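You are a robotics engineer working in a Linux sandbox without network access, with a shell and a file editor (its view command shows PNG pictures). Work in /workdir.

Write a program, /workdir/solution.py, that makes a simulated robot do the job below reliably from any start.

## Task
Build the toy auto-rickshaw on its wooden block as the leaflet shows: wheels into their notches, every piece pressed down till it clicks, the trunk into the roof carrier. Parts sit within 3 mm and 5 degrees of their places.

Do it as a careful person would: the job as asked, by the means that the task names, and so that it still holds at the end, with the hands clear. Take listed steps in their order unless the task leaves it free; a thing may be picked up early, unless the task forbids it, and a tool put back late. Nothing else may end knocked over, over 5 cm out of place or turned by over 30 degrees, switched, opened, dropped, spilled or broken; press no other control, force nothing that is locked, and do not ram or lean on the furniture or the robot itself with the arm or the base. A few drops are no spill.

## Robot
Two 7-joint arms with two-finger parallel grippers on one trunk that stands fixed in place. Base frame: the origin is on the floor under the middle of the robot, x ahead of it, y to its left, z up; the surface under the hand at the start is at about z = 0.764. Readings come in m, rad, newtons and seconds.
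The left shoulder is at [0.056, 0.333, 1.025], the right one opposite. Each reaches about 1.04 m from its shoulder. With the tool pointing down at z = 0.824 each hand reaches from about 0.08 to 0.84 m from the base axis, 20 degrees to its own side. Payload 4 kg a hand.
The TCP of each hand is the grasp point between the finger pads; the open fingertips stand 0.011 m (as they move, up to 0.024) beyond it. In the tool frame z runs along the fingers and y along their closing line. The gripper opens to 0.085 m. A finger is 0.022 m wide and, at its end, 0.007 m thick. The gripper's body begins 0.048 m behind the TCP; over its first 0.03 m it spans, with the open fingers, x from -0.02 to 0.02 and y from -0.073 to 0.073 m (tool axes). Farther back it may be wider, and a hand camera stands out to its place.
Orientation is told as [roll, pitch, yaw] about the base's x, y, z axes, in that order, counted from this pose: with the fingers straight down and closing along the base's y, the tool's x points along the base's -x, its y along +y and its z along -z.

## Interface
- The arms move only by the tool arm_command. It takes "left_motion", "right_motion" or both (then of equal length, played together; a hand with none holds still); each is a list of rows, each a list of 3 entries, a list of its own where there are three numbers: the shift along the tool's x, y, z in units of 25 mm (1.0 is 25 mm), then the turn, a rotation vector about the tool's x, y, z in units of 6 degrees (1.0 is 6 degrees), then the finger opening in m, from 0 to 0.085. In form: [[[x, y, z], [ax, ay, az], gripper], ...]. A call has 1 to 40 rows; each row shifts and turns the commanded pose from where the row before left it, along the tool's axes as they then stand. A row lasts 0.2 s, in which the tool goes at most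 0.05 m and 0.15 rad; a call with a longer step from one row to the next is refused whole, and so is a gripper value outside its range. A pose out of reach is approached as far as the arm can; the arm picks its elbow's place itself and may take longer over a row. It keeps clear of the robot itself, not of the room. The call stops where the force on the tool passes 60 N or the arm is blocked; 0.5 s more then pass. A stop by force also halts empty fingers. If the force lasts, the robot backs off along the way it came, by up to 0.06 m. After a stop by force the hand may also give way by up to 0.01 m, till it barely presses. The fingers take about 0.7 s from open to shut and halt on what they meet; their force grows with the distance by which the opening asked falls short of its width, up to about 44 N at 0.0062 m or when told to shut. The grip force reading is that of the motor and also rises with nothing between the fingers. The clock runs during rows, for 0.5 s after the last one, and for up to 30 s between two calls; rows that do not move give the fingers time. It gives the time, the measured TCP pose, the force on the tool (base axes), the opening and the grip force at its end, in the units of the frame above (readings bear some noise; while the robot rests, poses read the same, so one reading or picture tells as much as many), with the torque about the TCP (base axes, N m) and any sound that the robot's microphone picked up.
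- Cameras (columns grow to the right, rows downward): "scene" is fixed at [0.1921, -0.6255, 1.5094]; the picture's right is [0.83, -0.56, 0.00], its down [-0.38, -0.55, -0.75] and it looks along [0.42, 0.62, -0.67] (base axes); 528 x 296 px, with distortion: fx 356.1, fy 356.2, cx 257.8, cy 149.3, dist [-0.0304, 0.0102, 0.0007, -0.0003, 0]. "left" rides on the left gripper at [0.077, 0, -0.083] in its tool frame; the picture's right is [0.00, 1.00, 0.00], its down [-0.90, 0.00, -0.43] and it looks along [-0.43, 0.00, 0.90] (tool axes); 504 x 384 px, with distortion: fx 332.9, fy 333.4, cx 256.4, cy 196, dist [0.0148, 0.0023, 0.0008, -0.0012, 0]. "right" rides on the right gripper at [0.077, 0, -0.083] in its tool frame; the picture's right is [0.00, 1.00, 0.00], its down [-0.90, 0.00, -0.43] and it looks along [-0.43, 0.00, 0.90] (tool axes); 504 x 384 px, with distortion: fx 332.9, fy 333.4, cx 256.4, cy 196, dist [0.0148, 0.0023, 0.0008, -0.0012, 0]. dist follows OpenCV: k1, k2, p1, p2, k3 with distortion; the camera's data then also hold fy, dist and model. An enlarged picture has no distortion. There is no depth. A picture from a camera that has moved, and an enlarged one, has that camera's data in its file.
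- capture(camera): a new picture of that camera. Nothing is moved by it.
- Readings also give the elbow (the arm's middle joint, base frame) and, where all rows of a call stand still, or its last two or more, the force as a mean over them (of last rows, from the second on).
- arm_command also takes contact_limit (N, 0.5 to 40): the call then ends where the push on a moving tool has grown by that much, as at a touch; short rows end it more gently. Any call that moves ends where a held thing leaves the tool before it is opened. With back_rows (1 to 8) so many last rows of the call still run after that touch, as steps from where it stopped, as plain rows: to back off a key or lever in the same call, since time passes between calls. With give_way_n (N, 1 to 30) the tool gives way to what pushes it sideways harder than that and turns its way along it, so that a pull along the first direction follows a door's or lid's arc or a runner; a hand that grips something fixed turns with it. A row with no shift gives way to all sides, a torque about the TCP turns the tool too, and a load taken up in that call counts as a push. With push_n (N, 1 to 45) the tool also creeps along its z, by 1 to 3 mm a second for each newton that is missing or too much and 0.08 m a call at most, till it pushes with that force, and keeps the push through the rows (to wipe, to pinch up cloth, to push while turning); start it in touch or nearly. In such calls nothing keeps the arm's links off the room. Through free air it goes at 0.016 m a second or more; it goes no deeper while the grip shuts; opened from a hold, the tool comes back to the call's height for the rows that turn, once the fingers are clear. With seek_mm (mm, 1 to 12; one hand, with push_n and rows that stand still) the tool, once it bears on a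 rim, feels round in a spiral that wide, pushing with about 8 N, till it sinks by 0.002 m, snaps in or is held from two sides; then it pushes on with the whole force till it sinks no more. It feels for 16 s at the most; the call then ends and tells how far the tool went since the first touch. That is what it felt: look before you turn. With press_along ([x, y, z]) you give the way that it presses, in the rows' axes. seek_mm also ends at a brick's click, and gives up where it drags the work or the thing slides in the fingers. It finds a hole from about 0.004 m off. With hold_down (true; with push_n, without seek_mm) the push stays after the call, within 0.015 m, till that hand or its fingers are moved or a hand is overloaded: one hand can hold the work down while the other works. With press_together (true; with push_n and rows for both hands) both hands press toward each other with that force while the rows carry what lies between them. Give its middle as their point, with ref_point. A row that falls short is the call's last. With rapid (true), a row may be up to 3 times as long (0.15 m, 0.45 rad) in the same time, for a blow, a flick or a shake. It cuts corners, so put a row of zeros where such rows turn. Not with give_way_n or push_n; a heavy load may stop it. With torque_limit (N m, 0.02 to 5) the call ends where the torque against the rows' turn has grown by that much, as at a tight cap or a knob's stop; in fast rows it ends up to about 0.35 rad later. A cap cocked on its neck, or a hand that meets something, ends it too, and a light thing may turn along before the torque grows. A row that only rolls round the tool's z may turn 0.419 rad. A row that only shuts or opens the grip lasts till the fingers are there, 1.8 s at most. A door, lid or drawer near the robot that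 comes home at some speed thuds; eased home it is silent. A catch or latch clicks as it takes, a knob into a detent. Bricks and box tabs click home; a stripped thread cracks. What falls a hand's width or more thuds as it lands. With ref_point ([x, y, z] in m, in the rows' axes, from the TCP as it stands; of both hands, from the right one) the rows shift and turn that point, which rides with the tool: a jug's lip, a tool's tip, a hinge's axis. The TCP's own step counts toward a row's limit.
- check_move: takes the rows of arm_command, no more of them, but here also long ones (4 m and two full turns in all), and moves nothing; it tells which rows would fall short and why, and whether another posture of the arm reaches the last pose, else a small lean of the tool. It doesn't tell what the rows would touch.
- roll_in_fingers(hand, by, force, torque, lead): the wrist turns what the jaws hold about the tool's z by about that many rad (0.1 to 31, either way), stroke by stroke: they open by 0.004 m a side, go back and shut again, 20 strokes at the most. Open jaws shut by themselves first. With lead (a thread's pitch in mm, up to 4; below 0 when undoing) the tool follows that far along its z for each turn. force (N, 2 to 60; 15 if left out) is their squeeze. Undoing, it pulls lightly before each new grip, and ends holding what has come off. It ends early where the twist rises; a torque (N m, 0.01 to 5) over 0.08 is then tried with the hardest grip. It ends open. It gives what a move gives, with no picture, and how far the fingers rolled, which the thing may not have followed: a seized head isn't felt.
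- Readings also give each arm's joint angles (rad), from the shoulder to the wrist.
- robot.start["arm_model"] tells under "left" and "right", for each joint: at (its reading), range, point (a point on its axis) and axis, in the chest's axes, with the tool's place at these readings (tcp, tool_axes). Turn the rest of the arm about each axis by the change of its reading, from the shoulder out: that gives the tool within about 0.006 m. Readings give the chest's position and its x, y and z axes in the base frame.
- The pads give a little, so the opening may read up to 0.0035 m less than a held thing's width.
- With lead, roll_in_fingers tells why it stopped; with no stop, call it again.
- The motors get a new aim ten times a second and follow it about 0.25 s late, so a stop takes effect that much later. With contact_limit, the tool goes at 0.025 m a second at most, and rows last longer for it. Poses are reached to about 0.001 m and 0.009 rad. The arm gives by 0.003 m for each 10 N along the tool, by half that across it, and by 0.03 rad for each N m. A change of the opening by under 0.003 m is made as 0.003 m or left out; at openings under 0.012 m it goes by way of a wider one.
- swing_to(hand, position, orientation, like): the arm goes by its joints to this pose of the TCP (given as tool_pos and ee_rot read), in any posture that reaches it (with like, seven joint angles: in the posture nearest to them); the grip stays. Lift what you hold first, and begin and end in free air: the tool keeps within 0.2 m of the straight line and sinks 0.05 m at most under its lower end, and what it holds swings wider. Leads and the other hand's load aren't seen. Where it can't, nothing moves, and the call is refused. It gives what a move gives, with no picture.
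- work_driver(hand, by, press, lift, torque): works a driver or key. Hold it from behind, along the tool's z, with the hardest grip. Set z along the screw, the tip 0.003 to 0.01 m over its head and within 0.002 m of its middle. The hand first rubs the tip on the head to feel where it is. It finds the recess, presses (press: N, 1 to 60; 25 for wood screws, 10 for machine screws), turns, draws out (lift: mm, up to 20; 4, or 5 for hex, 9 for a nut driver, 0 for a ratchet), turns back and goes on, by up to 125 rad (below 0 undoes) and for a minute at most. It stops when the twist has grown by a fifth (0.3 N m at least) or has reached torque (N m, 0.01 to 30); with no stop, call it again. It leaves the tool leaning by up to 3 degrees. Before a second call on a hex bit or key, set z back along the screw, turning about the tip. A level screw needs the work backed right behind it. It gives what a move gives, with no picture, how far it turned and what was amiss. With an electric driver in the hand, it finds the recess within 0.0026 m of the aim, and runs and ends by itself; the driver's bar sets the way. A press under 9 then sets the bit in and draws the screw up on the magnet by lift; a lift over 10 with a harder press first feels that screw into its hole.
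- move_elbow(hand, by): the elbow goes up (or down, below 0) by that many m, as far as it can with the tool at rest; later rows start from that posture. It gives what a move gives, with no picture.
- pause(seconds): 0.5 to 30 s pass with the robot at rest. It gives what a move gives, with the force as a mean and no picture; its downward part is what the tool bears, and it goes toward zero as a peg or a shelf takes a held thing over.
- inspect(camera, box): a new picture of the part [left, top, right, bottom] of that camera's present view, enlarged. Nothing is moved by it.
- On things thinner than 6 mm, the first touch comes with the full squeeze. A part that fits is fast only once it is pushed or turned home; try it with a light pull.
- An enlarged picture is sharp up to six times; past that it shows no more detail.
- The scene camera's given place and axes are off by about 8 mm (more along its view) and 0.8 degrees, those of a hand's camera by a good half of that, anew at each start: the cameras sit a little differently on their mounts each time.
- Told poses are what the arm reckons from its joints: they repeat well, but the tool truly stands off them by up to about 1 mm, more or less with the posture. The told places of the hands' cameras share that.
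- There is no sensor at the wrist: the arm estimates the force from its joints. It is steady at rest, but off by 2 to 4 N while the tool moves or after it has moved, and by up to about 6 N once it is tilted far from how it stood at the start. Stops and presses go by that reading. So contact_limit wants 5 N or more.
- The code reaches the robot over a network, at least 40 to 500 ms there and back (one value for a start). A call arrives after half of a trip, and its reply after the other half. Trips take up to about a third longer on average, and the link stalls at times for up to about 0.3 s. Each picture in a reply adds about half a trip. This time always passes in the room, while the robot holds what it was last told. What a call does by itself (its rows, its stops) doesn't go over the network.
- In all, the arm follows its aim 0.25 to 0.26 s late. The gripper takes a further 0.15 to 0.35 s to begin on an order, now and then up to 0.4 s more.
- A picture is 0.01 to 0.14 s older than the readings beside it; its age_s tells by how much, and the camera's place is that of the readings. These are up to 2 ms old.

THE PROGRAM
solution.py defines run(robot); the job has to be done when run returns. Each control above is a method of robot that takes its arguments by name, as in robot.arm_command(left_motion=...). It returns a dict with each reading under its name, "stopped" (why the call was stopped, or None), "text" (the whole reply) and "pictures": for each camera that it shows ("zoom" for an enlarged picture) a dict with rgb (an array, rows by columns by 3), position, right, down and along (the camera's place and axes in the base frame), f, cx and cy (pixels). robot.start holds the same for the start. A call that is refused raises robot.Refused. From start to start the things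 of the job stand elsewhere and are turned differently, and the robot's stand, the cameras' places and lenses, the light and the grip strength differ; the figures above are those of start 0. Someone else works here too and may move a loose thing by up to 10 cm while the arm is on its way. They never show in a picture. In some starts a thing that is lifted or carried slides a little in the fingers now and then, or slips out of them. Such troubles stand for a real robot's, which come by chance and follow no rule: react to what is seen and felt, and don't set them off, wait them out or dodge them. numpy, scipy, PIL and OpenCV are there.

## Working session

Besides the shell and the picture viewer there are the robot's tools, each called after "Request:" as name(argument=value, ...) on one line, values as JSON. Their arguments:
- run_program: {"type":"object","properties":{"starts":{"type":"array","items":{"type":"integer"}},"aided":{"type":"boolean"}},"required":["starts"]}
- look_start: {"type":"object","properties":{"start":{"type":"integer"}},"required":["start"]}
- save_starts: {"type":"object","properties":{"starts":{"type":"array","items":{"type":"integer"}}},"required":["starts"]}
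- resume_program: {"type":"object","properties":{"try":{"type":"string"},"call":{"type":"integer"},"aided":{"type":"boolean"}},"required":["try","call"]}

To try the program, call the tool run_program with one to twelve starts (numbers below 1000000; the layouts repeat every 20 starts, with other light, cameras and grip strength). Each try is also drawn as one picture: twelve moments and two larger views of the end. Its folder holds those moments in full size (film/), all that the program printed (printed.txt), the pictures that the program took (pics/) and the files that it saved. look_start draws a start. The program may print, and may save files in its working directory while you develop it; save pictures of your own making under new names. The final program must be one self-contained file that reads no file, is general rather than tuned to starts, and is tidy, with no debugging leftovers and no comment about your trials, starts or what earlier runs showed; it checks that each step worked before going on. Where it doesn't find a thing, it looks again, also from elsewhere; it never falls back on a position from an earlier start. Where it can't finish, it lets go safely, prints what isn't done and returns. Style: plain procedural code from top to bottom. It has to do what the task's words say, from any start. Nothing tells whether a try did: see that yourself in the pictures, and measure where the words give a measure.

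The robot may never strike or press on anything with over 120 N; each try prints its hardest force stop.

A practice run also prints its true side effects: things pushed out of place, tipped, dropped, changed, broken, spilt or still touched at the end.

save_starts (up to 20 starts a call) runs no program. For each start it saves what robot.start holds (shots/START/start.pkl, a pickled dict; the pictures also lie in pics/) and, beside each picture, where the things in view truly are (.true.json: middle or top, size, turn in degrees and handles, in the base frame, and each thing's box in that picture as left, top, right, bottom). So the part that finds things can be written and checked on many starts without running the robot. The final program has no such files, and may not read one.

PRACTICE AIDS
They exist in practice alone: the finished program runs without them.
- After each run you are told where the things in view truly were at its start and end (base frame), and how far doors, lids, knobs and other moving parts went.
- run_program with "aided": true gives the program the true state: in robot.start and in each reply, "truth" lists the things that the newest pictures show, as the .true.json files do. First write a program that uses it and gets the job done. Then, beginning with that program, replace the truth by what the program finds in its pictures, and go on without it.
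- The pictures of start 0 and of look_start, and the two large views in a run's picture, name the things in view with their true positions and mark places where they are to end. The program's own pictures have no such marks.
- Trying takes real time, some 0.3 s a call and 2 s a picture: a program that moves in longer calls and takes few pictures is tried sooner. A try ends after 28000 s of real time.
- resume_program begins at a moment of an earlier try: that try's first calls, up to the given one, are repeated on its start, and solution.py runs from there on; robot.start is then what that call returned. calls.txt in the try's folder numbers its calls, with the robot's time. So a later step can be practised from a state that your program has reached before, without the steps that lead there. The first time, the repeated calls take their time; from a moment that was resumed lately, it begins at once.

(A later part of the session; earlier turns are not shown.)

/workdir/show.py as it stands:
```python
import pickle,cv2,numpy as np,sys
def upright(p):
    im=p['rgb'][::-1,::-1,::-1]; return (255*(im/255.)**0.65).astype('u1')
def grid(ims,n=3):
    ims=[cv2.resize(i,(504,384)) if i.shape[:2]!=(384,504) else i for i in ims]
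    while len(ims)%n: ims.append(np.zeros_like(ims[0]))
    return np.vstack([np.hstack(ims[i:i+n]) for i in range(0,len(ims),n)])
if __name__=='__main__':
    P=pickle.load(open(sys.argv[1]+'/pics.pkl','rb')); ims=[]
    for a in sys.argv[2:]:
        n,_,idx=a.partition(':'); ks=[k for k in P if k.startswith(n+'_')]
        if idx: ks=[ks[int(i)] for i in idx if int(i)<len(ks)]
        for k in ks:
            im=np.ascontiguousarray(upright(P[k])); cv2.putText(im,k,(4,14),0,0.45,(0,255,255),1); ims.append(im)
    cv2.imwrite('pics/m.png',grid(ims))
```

```bash
cd /workdir && cat src/f_colour.py src/f_world.py src/g_scan.py src/h_cal.py src/i_find.py
```

```text
# ---------------------------------------------------------------- colours

# For each colour: brightness and its spread, hue (the two colour differences), spread along and across that hue.
PAINTS = dict(green=(4.3, 0.5, -0.92, 0.18, 0.38, 0.13), black=(4.0, 0.45, 0.06, 0.05, 0.1, 0.05),
              red=(4.3, 0.45, 1.3, 0.61, 0.33, 0.08), yellow=(4.4, 0.45, 0.4, 1.55, 0.5, 0.16),
              blue=(4.6, 0.45, -0.46, -0.62, 0.2, 0.08), white=(5.25, 0.3, 0.01, 0.02, 0.05, 0.04),
              grey=(4.9, 0.4, 0.01, 0.01, 0.06, 0.04), tan=(4.6, 0.4, 0.58, 0.68, 0.15, 0.05),
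              chrome=(4.9, 0.5, 0.15, 0.18, 0.3, 0.08), wood=(4.7, 0.3, 0.39, 0.51, 0.07, 0.04),
              walnut=(4.45, 0.3, 0.44, 0.44, 0.1, 0.04), paper=(5.25, 0.25, 0.04, 0.12, 0.06, 0.04))
COLOUR_LOW, COLOUR_STEP, COLOUR_BINS = np.array([2.6, -1.8, -1.3]), np.array([0.25, 0.04, 0.04]), np.array([13, 100, 100])


def colour_bins(arm, colours):
    cell = np.clip(((colours - arm["cast"] - COLOUR_LOW) / COLOUR_STEP).astype(int), 0, COLOUR_BINS - 1)
    return np.ravel_multi_index(np.moveaxis(cell, -1, 0), COLOUR_BINS)


def learn_cast(job, hand, views):
    """Takes the camera's colour cast from the grey frame."""
    shape, T = job["shapes"]["frame"], job["poses"]["frame"]
    seen = []
    for view in views:
        points = carry(T, visible_skin(shape, carry(inverse(T), view["T"][:3, 3]), 200)[0])
        seen.append(sample(view["image"], project(view, points[in_sight(view, points, [])])[0]))
    job[hand]["cast"] = np.median(np.vstack(seen), 0) * [0, 1, 1]


def ground_of(job, view, without=()):
    """For each pixel: 0 where it shows the board or what lies on it, 1 beside the board, 2 under a known thing."""
    ground = 1 - silhouette(view, [(job["shapes"]["board"], job["poses"]["board"])])
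    ground[silhouette(view, known_things(job, ["board", *without])) >= view["free"]] = 2
    return ground


def learn_backdrop(job, hand, views):
    """Tabulates, on and beside the board, how much each pixel colour speaks for each paint (from -1 to 1)."""
    arm = job[hand]
    counts = np.zeros(3 * COLOUR_BINS.prod())
    for view in views:
        cells = colour_bins(arm, view["image"]) + ground_of(job, view).astype(int) * COLOUR_BINS.prod()
        counts += np.bincount(cells.ravel(), minlength=len(counts))
    counts = gaussian_filter(counts.reshape(3, *COLOUR_BINS)[:2], (0, 1.2, 0.8, 0.8)).reshape(2, -1)
    usual = counts / counts.sum(1, keepdims=True) + 0.03 / COLOUR_BINS.prod()
    light, *hue = (np.indices(COLOUR_BINS).reshape(3, -1) + 0.5) * COLOUR_STEP[:, None] + COLOUR_LOW[:, None]
    table = []
    for colour in COLOURS:
        level, spread, a, b, along, across = PAINTS[colour]
        u, v = unit(np.array([[a, b], [-b, a]])) @ (np.array(hue) - [[a], [b]])
        paint = np.exp(-0.5 * (((light - level) / spread) ** 2 + (u / along) ** 2 + (v / across) ** 2))
        table.append(np.minimum(np.log10(0.1 + paint / paint.sum() / usual), 1))
    arm["evidence"] = np.array(table, np.float32)


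def colour_evidence(job, view, pixels, paints, colours=None):
    """How much the view's pixels speak for the paints."""
    arm = job[view["hand"]]
    if "beside" not in view:
        view["beside"] = 1 - silhouette(view, [(job["shapes"]["board"], job["poses"]["board"])])
    colours = sample(view["image"], pixels) if colours is None else colours
    return arm["evidence"][paints, sample(view["beside"], pixels), colour_bins(arm, colours)]
# ---------------------------------------------------------------- what is known about the room

def table_model():
    return [box(4000, 4000, (-100, 0), "wood")], []


def start_job(robot):
    job = dict(robot=robot, table=0.764, poses={}, fitted=[], clicks=0, survey=[],
               shapes={name: shape_of(entry["model"]) for name, entry in KIT.items()})
    job["shapes"].update(frame=shape_of(frame_model), board=shape_of(board_model, 4.0), leaflet=shape_of(leaflet_model, 6.0))
    job.update({hand: dict(opening=WIDEST, holds=None, parked=True) for hand in HANDS})
    take_reading(job, robot.start)
    for hand in HANDS:
        arm, picture = job[hand], robot.start["pictures"][hand]
        arm["lens"] = dict(f=picture["f"], c=np.array([picture["cx"], picture["cy"]]),
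                           size=np.array(picture["rgb"].shape[1::-1]))
        arm["pairs"] = [(arm["reading"], camera_pose(picture))]
        match_told_poses(arm)
        arm["mount"] = arm["told_mount"]
    return job


def known_things(job, without=()):
    return [(job["shapes"][name], T) for name, T in job["poses"].items() if name not in without]


def obstacles(job, without=()):
    return [(shape_of(table_model, 2000.0), rigid(p=EZ * job["table"])), *known_things(job, without)]
# ---------------------------------------------------------------- searching a picture for a shape

EDGE_BINS = 8


def colour_probes(shape, eye, edges, count):
    """Points on the shape's skin and just outside its outline, the colours that they test and their signs."""
    inside, paints, _ = visible_skin(shape, eye, count)
    outside = edges["p"] + edges["out"] * np.clip(shape["reach"] / 25, 2 * MM, 10 * MM)
    rim = np.flatnonzero(edges["outline"] & ~hidden(shape, eye, eye + (outside - eye) * 2))
    k, rim = np.arange(count) % len(inside), rim[np.linspace(0, len(rim) - 1, count).astype(int)]
    return np.r_[inside[k], outside[rim]], np.r_[paints[k], edges["colour"][rim]], np.repeat([1, -1], count)


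@functools.cache
def outlooks(model):
    """What the shape shows toward each of many directions: samples of its edges and of its colours."""
    shape = shape_of(model)
    directions = sphere_points(150)
    count = int(np.clip(shape["reach"] / MM, 50, 120))
    table = []
    for eye in shape["middle"] + 0.4 * directions:
        edges = visible_edges(shape, eye)
        firm = np.flatnonzero(~edges["soft"])
        e = firm[np.linspace(0, len(firm) - 1, count).astype(int)]
        weights = np.where(edges["outline"][e], 1.0, 0.5)
        probes, paints, signs = colour_probes(shape, eye, edges, 36)
        table.append((edges["p"][e] - shape["middle"], edges["along"][e], weights / weights.sum(),
                      probes - shape["middle"], paints, signs / len(signs)))
    return directions, *map(np.array, zip(*table))


def from_above(view, centre, pitch, half):
    """The view as a camera at the same place would show it that looks straight down, round the centre."""
    height = view["T"][2, 3] - centre[2]
    above = dict(T=rigid(POINTING_DOWN, view["T"][:3, 3]), f=height / pitch, c=np.zeros(2), size=np.full(2, 2 * half + 1))
    above["c"] = half - project(above, centre)[0]
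    steps = np.arange(-half, half + 1) * pitch
    ground = centre + np.stack(np.broadcast_arrays(-steps, steps[:, None], 0), -1)
    pixels, depth = project(view, ground)
    blur = 0.45 * pitch * view["f"] / height
    image = cv2.GaussianBlur(view["image"], (0, 0), np.sqrt(blur ** 2 - 0.5)) if blur > 0.8 else view["image"]
    above["image"] = sample(image, pixels)
    above["ground"], above["pixels"] = ground, pixels
    above["valid"] = ((pixels > 0) & (pixels < view["size"] - 1)).all(2) & (sample(view["free"], pixels) > 0) & (depth > 0.03)
    return above


def edge_maps(above):
    """For each direction across an edge: how much such an edge stands out near each pixel."""
    gx, gy = (cv2.Sobel(above["image"], -1, *d, scale=0.25) for d in ((1, 0), (0, 1)))
    xx, yy, xy = (gx * gx).sum(2), (gy * gy).sum(2), (gx * gy).sum(2)
    angle = np.arctan2(2 * xy, xx - yy) / 2
    strength = (xx + yy) / (xx + yy + 0.25 ** 2) * cv2.erode(above["valid"].astype(np.float32), np.ones((3, 3)))
    maps = []
    for k in range(EDGE_BINS):
        response = (strength * np.cos(angle - k * np.pi / EDGE_BINS) ** 6).astype(np.float32)
        maps.append(cv2.GaussianBlur(response, (0, 0), 1.0) - 0.7 * cv2.GaussianBlur(response, (0, 0), 5.0))
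    return np.array(maps)


def gather(maps, layers, pixels, weights, reach):
    """For each hypothesis and each shift up to reach pixels, the weighted sum of the maps at its points."""
    size = maps.shape[1]
    x, y = np.clip(np.round(pixels).astype(int) - reach, 0, size - 2 * reach - 1).transpose(2, 0, 1)
    windows = np.lib.stride_tricks.sliding_window_view(maps, (2 * reach + 1,) * 2, axis=(1, 2))
    total = np.zeros((len(x),) + windows.shape[3:], np.float32)
    for k in range(x.shape[1]):
        total += windows[layers[:, k], y[:, k], x[:, k]] * weights[:, k, None, None].astype(np.float32)
    return total


def colour_maps(job, view, above, paints=np.arange(len(COLOURS))):
    return colour_evidence(job, view, above["pixels"], paints[:, None, None], above["image"]) * above["valid"]


def scan(job, model, view, centre, turns, pitch, reach):
    """For each turn of the shape, its best pose within reach pixels of the centre and that pose's merit."""
    shape = shape_of(model)
    directions, points, along, weights, probes, paints, signs = outlooks(model)
    above = from_above(view, centre, pitch, int(1.2 * shape["reach"] / pitch) + reach + 5)
    side = (unit(view["T"][:3, 3] - centre) @ turns @ directions.T).argmax(1)
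    points, along, probes = (v[side] @ turns.swapaxes(1, 2) for v in (points, along, probes))
    pixels = project(above, centre + points)[0]
    dx, dy = (project(above, centre + points + along * MM)[0] - pixels).transpose(2, 0, 1)
    layers = np.round(np.arctan2(dx, -dy) / np.pi * EDGE_BINS).astype(int) % EDGE_BINS
    merit = gather(edge_maps(above), layers, pixels, weights[side], reach)
    if "evidence" in job[view["hand"]]:
        pixels = project(above, centre + probes)[0]
        merit += 0.5 * gather(colour_maps(job, view, above), paints[side], pixels, signs[side], reach)
    best = merit.reshape(len(turns), -1).argmax(1)
    y, x = np.subtract(np.unravel_index(best, merit.shape[1:]), reach) * pitch
    poses = np.tile(np.eye(4), (len(turns), 1, 1))
    poses[:, :3, :3] = turns
    poses[:, :3, 3] = centre + np.c_[-x, y, 0 * x] - turns @ shape["middle"]
    return poses, merit.max((1, 2))
# ---------------------------------------------------------------- calibrating the hand cameras

def edge_agreement(shape, T, view, blockers):
    """The share of the shape's visible edges that the picture bears out, and their number."""
    edges = edges_in_view(shape, T, view, blockers, 300)
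    if len(edges["p"]) < 8:
        return 0.0, 0
    _, _, gap, strength, scale = measure_edges(edges, T, view, 2 * MM)
    hit = strength * np.exp(-0.5 * (gap / np.maximum(0.5 * MM, 0.8 / scale)) ** 2)
    return hit.sum() / np.where(edges["soft"], 0.15, 1.0).sum(), len(hit)


def solve_mounts(job, marks):
    """Sets the frame's pose and the cameras' mounts so that each mark falls where its camera saw it.

    A mark is (hand, tool pose, points of the frame, the same in the camera); with no tool pose they are the hand's own."""
    start = job["poses"]["frame"]

    def unpack(x):
        changes = [rigid(rotation(y[3:]), y[:3]) for y in x.reshape(3, 6)]
        return start @ changes[2], {hand: job[hand]["told_mount"] @ change for hand, change in zip(HANDS, changes)}

    def misses(x):
        frame, mounts = unpack(x)
        result = [x[:12] / np.tile(np.repeat([0.006, 0.01], 3), 2)]
        for hand, tool, points, seen in marks:
            q = carry(inverse(mounts[hand]) if tool is None else inverse(tool @ mounts[hand]) @ frame, points)
            result.append((q[:, :2] * seen[:, 2:] / q[:, 2:] - seen[:, :2]).ravel() / MM)
        return np.concatenate(result)

    fit = least_squares(misses, np.zeros(18), loss="soft_l1", f_scale=0.5, x_scale=MM)
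    job["poses"]["frame"], mounts = unpack(fit.x)
    for hand in HANDS:
        job[hand]["mount"] = mounts[hand]
    return np.quantile(np.abs(fit.fun[12:]), 0.9)


def calibrate(job, frame_views, pad_views):
    """Finds how the cameras truly sit from pictures of the frame and of the open fingers; tells whether all agree."""
    frame, pads = job["shapes"]["frame"], shape_of(open_pads_model, 1.5)
    for round_ in range(4):
        block, marks = [(job["shapes"]["board"], job["poses"]["frame"])], []
        for view in frame_views:
            T = job["poses"]["frame"]
            if round_ == 0:
                turns = about(EZ, np.arange(-4, 5)) @ T[:3, :3]
                poses, merit = scan(job, frame_model, view, carry(T, frame["middle"]), turns, 1.5 * MM, 14)
                T = poses[merit.argmax()]
            T = refine_pose(frame, T, [view], block, (3, 2, 1.5, 1, 1, 1))
            if edge_agreement(frame, T, view, block)[0] > 0.35:
                points = edges_in_view(frame, T, view, [], 60)["p"]
                tool = steady_tool(job[view["hand"]], view["told"])
                marks.append((view["hand"], tool, points, carry(inverse(view["T"]) @ T, points)))
        enough = all(sum(mark[0] == hand for mark in marks) >= 3 for hand in HANDS)
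        for hand in HANDS if round_ > 1 else ():
            views = [dict(view, T=job[hand]["mount"], blockers=[]) for view in pad_views if view["hand"] == hand]
            T = refine_pose(pads, np.eye(4), views, (), (3, 2, 1.5, 1, 0.7, 0.5), np.diag([0, 0, 0, 1e12, 1e12, 1e12]))
            if views and edge_agreement(pads, T, views[0], [])[0] > 0.4:
                points = edges_in_view(pads, T, views[0], [])["p"]
                marks += [(hand, None, points, carry(inverse(views[0]["T"]) @ T, points))] * 3
        miss = solve_mounts(job, marks)
        for view in frame_views + pad_views:
            place_view(job[view["hand"]], view)
    return enough and miss < 1.5
# ---------------------------------------------------------------- finding the pieces

def judge(job, name, T, views):
    """How well the views bear out the piece at this pose, from 0 to about 1, by its edges and colours."""
    shape, blockers = job["shapes"][name], known_things(job, [name])
    total = weight = 0.0
    for view in views:
        share, count = edge_agreement(shape, T, view, blockers)
        if not count:
            continue
        eye = carry(inverse(T), view["T"][:3, 3])
        probes, paints, signs = colour_probes(shape, eye, visible_edges(shape, eye), 80)
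        seen = in_sight(view, carry(T, probes), blockers)
        if min((seen & (signs > 0)).sum(), (seen & (signs < 0)).sum()) < 8:
            continue
        evidence = colour_evidence(job, view, project(view, carry(T, probes))[0], paints)
        contrast = (evidence[seen & (signs > 0)].mean() - evidence[seen & (signs < 0)].mean()) / 2
        total += seen.mean() * (0.6 * share + 0.4 * contrast)
        weight += seen.mean()
    return total / max(weight, 0.6)


def ground_height(job, points):
    """The height of table or board under the points."""
    shape, T = job["shapes"]["board"], job["poses"]["board"]
    local = carry(inverse(T), points)
    height = np.full(len(points), TABLE_TOP * MM)
    for corners in shape["outlines"]:
        over = ((local[:, :2] > corners.min(0)[:2]) & (local[:, :2] < corners.max(0)[:2])).all(1)
        height[over] = np.maximum(height[over], corners[:, 2].max())
    return height + T[2, 3]


def hover_height(job, name, T):
    """How far the piece at this pose floats over the ground; below 0 it sinks into it."""
    points = carry(T, job["shapes"][name]["probes"])
    return (points[:, 2] - ground_height(job, points)).min()


def colour_spots(job, name, views):
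    """Places where the views show about as much of the piece's colours as it has, the likeliest first."""
    shape, board = job["shapes"][name], job["poses"]["board"]
    pitch, half = 4 * MM, 160
    paints, counts = np.unique(shape["skin"]["colour"], return_counts=True)
    paints, counts = paints[counts > 0.03 * counts.sum()], counts[counts > 0.03 * counts.sum()]
    expected = counts * shape["skin"]["area"] / 4 / pitch ** 2
    steps = np.arange(-int(shape["reach"] / pitch) - 5, int(shape["reach"] / pitch) + 6) * pitch
    radius = np.hypot(steps, steps[:, None]) / (shape["reach"] + pitch)
    disc, ring = (radius < 1) * (1 - 0.5 * radius ** 2), (radius >= 1) & (radius < radius[0].min())
    centre = carry(board, np.array([0, 45, TABLE_TOP + 25]) * MM)
    total, weight = 0, 0.3
    for view in views:
        above = from_above(view, centre, pitch, half)
        cover = cv2.filter2D(above["valid"].astype(np.float32), -1, disc / disc.sum()) ** 4
        above["valid"] &= sample(ground_of(job, view, [name]), above["pixels"]) < 2
        maps = np.clip(2 * colour_maps(job, view, above, paints), 0, 1)
        found = np.array([cv2.filter2D(m, -1, disc) for m in maps]) / expected[:, None, None]
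        merit = np.average(np.tanh(1.5 * found), 0, counts ** 0.3) - 1.5 * cv2.filter2D(maps.max(0), -1, ring / ring.sum())
        total, weight = total + cover * merit, weight + cover
    local = carry(inverse(board), above["ground"])[..., :2]
    merit = total / weight - 2 * np.linalg.norm(local - np.clip(local, *job["shapes"]["board"]["bounds"][:, :2]), axis=2)
    peaks = (merit >= cv2.dilate(merit, np.ones((11, 11)))) & (merit > 0.1)
    return above["ground"][peaks][np.argsort(-merit[peaks])]


def views_of(job, name, centre, views):
    """The three views that show most of the room that the piece would take up at the centre."""
    points = centre + sphere_points(40) * job["shapes"][name]["reach"] * [0.8, 0.8, 0.1] + EZ * 0.01
    shares = np.array([in_sight(view, points, known_things(job, [name])).mean() for view in views])
    return [views[k] for k in np.argsort(-shares)[:3] if shares[k] > max(0.3, shares.max() - 0.25)]


@functools.cache
def all_turns(name):
    """Orientations some 15 degrees apart; of those that look alike only one is kept."""
    tips = rotation([turn_between(down, -EZ) for down in np.r_[sphere_points(150), np.eye(3), -np.eye(3)]])
    turns = (about(EZ, np.arange(0, 360, 15))[:, None] @ tips).reshape(-1, 3, 3)
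    likeness = np.einsum("nij,tji->nt", turns, np.array(KIT[name]["twins"])[:, :3, :3])
    return turns[likeness[:, 0] > likeness.max(1) - 0.02]


def alike(name, A, B):
    """The angle between two poses of a piece, apart from turns that leave it the same."""
    return min(angle_between(A @ twin, B) for twin in KIT[name]["twins"])


def scan_together(job, name, centre, views, turns, pitch, reach):
    """For each turn, the pose on which the views agree and its merit; the ground settles what they leave open."""
    shape = job["shapes"][name]
    resting = ground_height(job, centre[None]) - ((shape["hull"] - shape["middle"]) @ turns[:, 2].T).min(0)
    scans = [scan(job, KIT[name]["model"], view, centre, turns, pitch, reach) for view in views]
    middles = np.array([poses[:, :3, 3] + turns @ shape["middle"] for poses, _ in scans])
    sights = unit(middles - np.array([view["T"][:3, 3] for view in views])[:, None])
    across = np.eye(3) - sights[..., :, None] * sights[..., None, :]
    pull = (across @ middles[..., None]).sum(0) + 0.02 * resting[:, None, None] * EZ[:, None]
    middle = np.linalg.solve(across.sum(0) + np.diag([0, 0, 0.02]), pull)[..., 0]
    discord = np.linalg.norm(across @ (middle - middles)[..., None], axis=(2, 3)).mean(0)
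    poses = scans[0][0]
    poses[:, :3, 3] = middle - turns @ shape["middle"]
    return poses, np.mean([merit for _, merit in scans], 0) - 0.02 * discord / pitch


SMALL_TURNS = rotation(np.radians(3.5) * np.array([step for step in itertools.product(range(-3, 4), repeat=3)
                                                    if np.linalg.norm(step) < 3.1]))


def fit_anywise(job, name, centre, views, tries=6):
    """The likeliest pose of the piece near the centre, in any orientation, and its score."""
    shape, blockers = job["shapes"][name], known_things(job, [name])
    pitch = np.clip(shape["reach"] / 16, 1.2 * MM, 5 * MM)
    turns = all_turns(name)
    poses, merit = scan_together(job, name, centre, views, turns, pitch, 7 if len(turns) > 500 else 18)
    tried, results = [], []
    for T in poses[np.argsort(-merit)[:200]]:
        if len(tried) == tries or any(alike(name, T, U) < 20 for U in tried):
            continue
        tried.append(T)
        near, merit = scan_together(job, name, carry(T, shape["middle"]), views, SMALL_TURNS @ T[:3, :3], pitch / 2, 6)
        T = refine_pose(shape, near[merit.argmax()], views, blockers, (3, 2.5, 2, 1.5, 1, 1, 1, 1),
                        np.diag([0, 0, 0.3 / MM ** 2, 0, 0, 0]))
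        afloat = max(0, abs(hover_height(job, name, T) + 3 * MM) / MM - 6)
        results.append((judge(job, name, T, views) + 0.015 * T[2, 2] - 0.01 * afloat, T))
    job["results"] = results
    return max(results, key=lambda result: result[0])
```

```bash
cd /workdir && cat src/j_survey.py x_dev.py x_study.py h.py build.sh
```

```text
# ---------------------------------------------------------------- looking the table over

def slanted(azimuth, tilt):
    """The direction that points down, leaning by the tilt toward the azimuth (degrees)."""
    return about(EZ, azimuth) @ about(EY, -tilt) @ -EZ


def levelled(T):
    return rigid(about(EZ, np.degrees(np.arctan2(T[1, 0] - T[0, 1], T[0, 0] + T[1, 1]))), T[:3, 3])


def stiffness_of(shift, lift, tilt, spin):
    """Ties a fit to its start, by how far it may be off: sideways and in height (mm), in tilt and spin (degrees)."""
    return np.diag(1 / np.r_[np.array([shift, shift, lift]) * MM, np.radians([tilt, tilt, spin])] ** 2) * 8


def find_frame(job):
    """Looks for the frame from one place after another."""
    for x, y in ((0.55, 0), (0.55, -0.25), (0.55, 0.25), (0.72, 0), (0.4, 0), (0.55, -0.45), (0.55, 0.45)):
        hand, centre = "left" if y > 0 else "right", np.array([x, y, job["table"] + 0.033])
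        if go_to_viewpoint(job, hand, centre, -EZ, 0.44):
            view = take_picture(job, hand)
            poses, merit = scan(job, frame_model, view, centre, about(EZ, np.arange(0, 360, 3)), 3 * MM, 55)
            if merit.max() > 0.22:
                job["poses"]["frame"] = job["poses"]["board"] = poses[merit.argmax()]
                return True
    return False


def survey(job, hand):
    """Pictures from above of this hand's half of the board and of the table round it."""
    board, views = job["poses"]["board"], []
    side = np.sign(board[1, 0]) * SIDE[hand]
    for x, y in ((120, -30), (120, 190), (360, 190), (360, -30)):
        target = carry(board, np.array([side * x, y, TABLE_TOP]) * MM)
        outward = np.degrees(np.arctan2(*(target - shoulder(hand))[1::-1]))
        if any(go_to_viewpoint(job, hand, target, slanted(outward, tilt), 0.40) for tilt in (0, 15, 30)):
            views.append(take_picture(job, hand))
    return views


def frame_pictures(job, hand):
    """Close pictures of the frame from five sides."""
    frame, views = job["poses"]["frame"], []
    outward = np.degrees(np.arctan2(*(frame[:3, 3] - shoulder(hand))[1::-1]))
    for azimuth, tilt in ((0, 0), (75, 35), (0, 42), (-75, 35), (180, 18)):
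        if go_to_viewpoint(job, hand, frame[:3, 3], slanted(outward + azimuth, tilt), 0.27):
            views.append(take_picture(job, hand, carry(frame, job["shapes"]["frame"]["hull"]), 0.02))
    return views


def leaflet_picture(job, hand):
    board = job["poses"]["board"]
    target, behind = carry(board, np.array([0, 300, 30]) * MM), np.degrees(np.arctan2(board[1, 1], board[0, 1]))
    reached = any(go_to_viewpoint(job, hand, target, slanted(behind, tilt), 0.52) for tilt in (35, 45, 25))
    return [take_picture(job, hand)] if reached else []


def find_leaflet(job, views):
    """Finds the leaflet that stands behind the board, so that the hands keep off it."""
    shape, board = job["shapes"]["leaflet"], job["poses"]["board"]
    turns = about(EZ, np.arange(-20, 21, 2)) @ board[:3, :3] @ about(EX, 60)
    found = []
    for view, x, y in itertools.product(views, range(-180, 181, 60), range(280, 461, 60)):
        centre = carry(board, np.array([x, y, TABLE_TOP + 128]) * MM)
        poses, merit = scan(job, leaflet_model, view, centre, turns, 5 * MM, 7)
        found.append((merit.max(), poses[merit.argmax()]))
    if found:
        T = max(found, key=lambda entry: entry[0])[1]
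        T = refine_pose(shape, T, views, (), (10, 8, 6, 4, 3, 3), stiffness_of(30, 1, 0.3, 5))
        if judge(job, "leaflet", T, views) > 0.2:
            job["poses"]["leaflet"] = T


def get_bearings(job):
    """Finds the frame, calibrates the cameras on it and surveys the table; tells whether that worked."""
    park(job, "left")
    if not find_frame(job):
        return False
    job["poses"].update({name: job["poses"]["board"] @ entry["pocket"] for name, entry in KIT.items()})
    close, wide, ahead = [], [], []
    for hand in ("right", "left"):
        close += frame_pictures(job, hand)
        ahead += leaflet_picture(job, hand)
        wide += survey(job, hand)
        match_told_poses(job[hand])
    for view in close + wide + ahead:
        place_view(job[view["hand"]], view)
    if not calibrate(job, close, wide + ahead):
        return False
    frame = job["poses"]["frame"] = levelled(job["poses"]["frame"])
    board = refine_pose(job["shapes"]["board"], frame, wide, known_things(job, ["board"]), (6, 5, 4, 3, 2, 2),
                        stiffness_of(0.5, 0.05, 0.01, 2))
    job["poses"]["board"], job["table"] = levelled(board), board[2, 3] + TABLE_TOP * MM
    job["poses"].update({name: job["poses"]["board"] @ entry["pocket"] for name, entry in KIT.items()})
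    for hand in HANDS:
        learn_cast(job, hand, [view for view in close if view["hand"] == hand])
        learn_backdrop(job, hand, [view for view in wide if view["hand"] == hand])
    find_leaflet(job, ahead)
    job["survey"] = wide + ahead
    for name in KIT:
        T = refine_pose(job["shapes"][name], job["poses"][name], wide, known_things(job, [name]), (3, 2, 1.5, 1),
                        stiffness_of(2, 0.3, 0.2, 1))
        if judge(job, name, T, wide) > 0.33:
            job["poses"][name] = T
        else:
            del job["poses"][name]
    return True


def nearer_hands(place):
    return sorted(HANDS, key=lambda hand: np.linalg.norm(place - shoulder(hand)))


def close_pictures(job, hand, name, centre, count=3):
    """Enlarged pictures of the room round the centre, from sides that lie well apart and have a free view."""
    radius, things = job["shapes"][name]["reach"] + 0.012, known_things(job, [name])
    points = centre + sphere_points(40) * radius * [0.5, 0.5, 0.1]
    distance = 0.2 + radius
    sights = np.array([-EZ] + [slanted(azimuth, tilt) for azimuth in range(0, 360, 30) for tilt in (25, 45)])
    merit = []
    for sight in sights:
        strain = viewpoints(job, hand, centre, sight, distance)[2]
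        eye = rigid(rotation(turn_between(EZ, sight)), centre - sight * distance)
        free = in_sight(dict(job[hand]["lens"], T=eye), points, things).mean()
        merit.append(2 * free - 0.3 * strain.min() if len(strain) else -np.inf)
    merit, views, apart = np.array(merit), [], np.full(len(sights), 1.0)
    while len(views) < count and merit.max() > 0.6:
        k = (merit + apart).argmax()
        merit[k] = -np.inf
        if go_to_viewpoint(job, hand, centre, sights[k], distance):
            views.append(take_picture(job, hand, centre + sphere_points(40) * radius, 0))
            apart = np.minimum(apart, np.linalg.norm(sights - sights[k], axis=1))
    return views


def study(job, name, centre):
    """Looks closely at a place where the piece may lie; if it does, notes its pose."""
    for hand in nearer_hands(centre):
        views = close_pictures(job, hand, name, centre)
        if len(views) > 1:
            score, T = fit_anywise(job, name, centre, views, 10)
            if score > 0.38:
                job["poses"][name] = T
            return score > 0.38
    return False


def locate(job, name, views):
    """Searches the wide views for the piece and checks the likeliest places from close by."""
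    job["poses"].pop(name, None)
    guesses = []
    for centre in colour_spots(job, name, views)[:4]:
        if showing := views_of(job, name, centre, views):
            guesses.append(fit_anywise(job, name, centre, showing, 4))
            if guesses[-1][0] > 0.55:
                break
    guesses.sort(key=lambda guess: -guess[0])
    return any(study(job, name, carry(T, job["shapes"][name]["middle"])) for score, T in guesses[:3] if score > 0.25)
import pickle,time,traceback
_log=open('log.txt','w'); _t0=time.time(); _store=[]; _job=[None]; _depth=[0]
def _fmt(a):
    if isinstance(a,np.ndarray):
        if a.shape==(4,4):
            B=_job[0]['poses'].get('board',np.eye(4)) if _job[0] else np.eye(4); D=inverse(B)@a
            return '<%.1f %.1f %.1f|%.1f %.1f %.1f>'%(*D[:3,3]*1000,*Rotation.from_matrix(D[:3,:3]).as_euler('xyz',degrees=True))
        return str(np.round(a,3).tolist()) if a.size<=7 else 'arr%s'%(a.shape,)
    if isinstance(a,dict): return '' if 'poses' in a else 'v%d'%a['id'] if 'id' in a else '{%s}'%' '.join('%s:%s'%(k,_fmt(v)) for k,v in a.items()) if len(a)<10 else 'dict'
    if isinstance(a,(list,tuple)): return '['+' '.join(_fmt(x) for x in a[:8])+']'
    if isinstance(a,(float,np.floating)): return '%.3g'%a
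    return str(a)[:150]
def log(*a): print('%4.0f'%(_job[0] or {}).get('clock',0),' '*_depth[0]+' '.join(_fmt(x) for x in a),file=_log,flush=True)
def _trace(name):
    f=globals()[name]
    def g(*a,**k):
        _depth[0]+=1; t=time.process_time()
        try: r=f(*a,**k)
        finally: _depth[0]-=1
        log(name,*a,*k.values(),'->',r,'(%.0fs)'%(time.process_time()-t) if time.process_time()-t>2 else ''); return r
    globals()[name]=g
_enlarge=enlarge
def enlarge(job,hand,corners):
    v=_enlarge(job,hand,corners); v['id']=len(_store)
    _store.append(dict(jpg=cv2.imencode('.jpg',v['rgb'],[cv2.IMWRITE_JPEG_QUALITY,96,cv2.IMWRITE_JPEG_SAMPLING_FACTOR,cv2.IMWRITE_JPEG_SAMPLING_FACTOR_444])[1],f=v['f'],c=v['c'],told=v['told'],hand=hand,width=v['width'],poses=dict(job['poses']),holds=job[hand]['holds'],grip=job[hand].get('grip'),clock=job.get('clock')))
    return v
_take_reading=take_reading
def take_reading(job,reply):
    _job[0]=job; job['clock']=reply.get('clock',0); job['calls']=job.get('calls',0)+1
    if reply.get('stopped') or 'heard' in reply.get('text',''): log('  !',reply.get('stopped'),[l for l in reply.get('text','').split('\n') if 'heard' in l])
    if 'truth' in reply: job['truth']=reply['truth']
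    return _take_reading(job,reply)
def dump(job):
    keep=lambda arm:{k:v for k,v in arm.items() if k!='evidence'}
    pickle.dump(dict(pics=_store,poses=job['poses'],table=job['table'],survey=[v['id'] for v in job['survey']],**{h:keep(job[h]) for h in HANDS}),open('dump.pkl','wb'))
def still_held(job,hand): return True
for _n in 'find_frame frame_pictures leaflet_picture survey solve_mounts calibrate find_leaflet get_bearings close_pictures fit_anywise study locate'.split(): _trace(_n)
def run(robot):
    job=start_job(robot)
    try:
        get_bearings(job); log({n:T for n,T in job['poses'].items() if n in('frame','leaflet')},[n for n in KIT if n not in job['poses']])
        for name in KIT:
            if name not in job['poses']: locate(job,name,job['survey'])
    except Exception: log(''); traceback.print_exc(file=_log); _log.flush()
    dump(job)
# offline harness
import glob,pickle,time,sys,json,os
for _f in sorted(glob.glob('/workdir/src/*.py')): exec(compile(open(_f).read(),_f,'exec'))
from show import grid
np.set_printoptions(precision=2,suppress=True,linewidth=190)
RUNS={int(r.split('start')[1])%20:r for r in glob.glob('/workdir/runs/01[234]_start*') if os.path.exists(r+'/survey.pkl')}
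def load(k):
    D=pickle.load(open(RUNS[k]+'/survey.pkl','rb'))
    job=dict(table=0.764,poses={},fitted=[],survey=[],leaflet=[],shapes={n:shape_of(e['model']) for n,e in KIT.items()},F=D['F'])
    job['shapes'].update(frame=shape_of(frame_model),board=shape_of(board_model,4.0),leaflet=shape_of(leaflet_model,6.0))
    V={}
    for h in HANDS:
        arm=job[h]=dict(lens=D['lens'][h],opening=85,holds=None,pairs=[D['start'][h]]+[(p['reading'],p['told']) for p in D['pics'].values() if p['hand']==h])
        match_told_poses(arm); arm['mount']=arm['told_mount']
    if os.path.exists(f'/workdir/cache/cal{k}.pkl'):
        c=pickle.load(open(f'/workdir/cache/cal{k}.pkl','rb'))
        for h in HANDS: job[h]['mount']=c[h]
        job['poses'].update(c['poses'])
    for n,p in D['pics'].items():
        v=dict(make_view(dict(rgb=cv2.imdecode(p['jpg'],1),f=p['f'],cx=p['c'][0],cy=p['c'][1])),hand=p['hand'],told=p['told'],width=min(85,p['width']),name=n)
        place_view(job[p['hand']],v); V[n]=v
    return job,V
def draw(v,items,blockers=(),gam=0.7):
    im=(255*(v['rgb'][...,::-1]/255.)**gam).astype('u1').copy()
    for sh,T in items:
        e=edges_in_view(sh,T,v,blockers,3000)
        if not len(e['p']): continue
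        for (x,y),o in zip(project(v,carry(T,e['p']))[0],e['outline']): cv2.circle(im,(int(x*8),int(y*8)),5,(255,0,255) if o else (255,255,0),-1,cv2.LINE_AA,3)
    return im
TRUTH={}
_n=None
for _l in open('/workdir/tab.txt'):
    if not _l.startswith(' '): _n=_l.strip(); continue
    _a=_l.replace('[',' ').replace(']',' ').replace(',',' ').split()
    TRUTH.setdefault((_n,int(_a[0])),[]).append([float(x) for x in _a[1:11]])
NAMES={'rear axle':'rear axle','front wheel':'front wheel','floor':'toy floor','mudguard':'front mudguard','headlamp':'toy headlamp','driver seat':'driver seat','passenger seat':'passenger seat','handlebar':'toy handlebar','rear shell':'rear shell','cowl':'front cowl','windscreen':'toy windscreen','right door':'grille door','left door':'grille door','canopy':'toy canopy','roof carrier':'roof carrier','trunk':'toy trunk'}
def in_pocket(job,k,n):
    P=job['F']@KIT[n]['pocket']; c=carry(P,job['shapes'][n]['middle'])
    return any(np.linalg.norm(np.array(t[:3])-c)<0.004 and abs(t[6]+90)<3 and t[7]<5 for t in TRUTH.get((NAMES[n],k),[]))
#!/bin/bash
# usage: build.sh [extra files] -> solution.py
cd /workdir; python - "$@" <<'PY'
import glob,sys
open('solution.py','w').write('\n\n\n'.join(open(f).read().strip('\n') for f in sorted(glob.glob('src/*.py'))+sys.argv[1:])+'\n')
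PY
```

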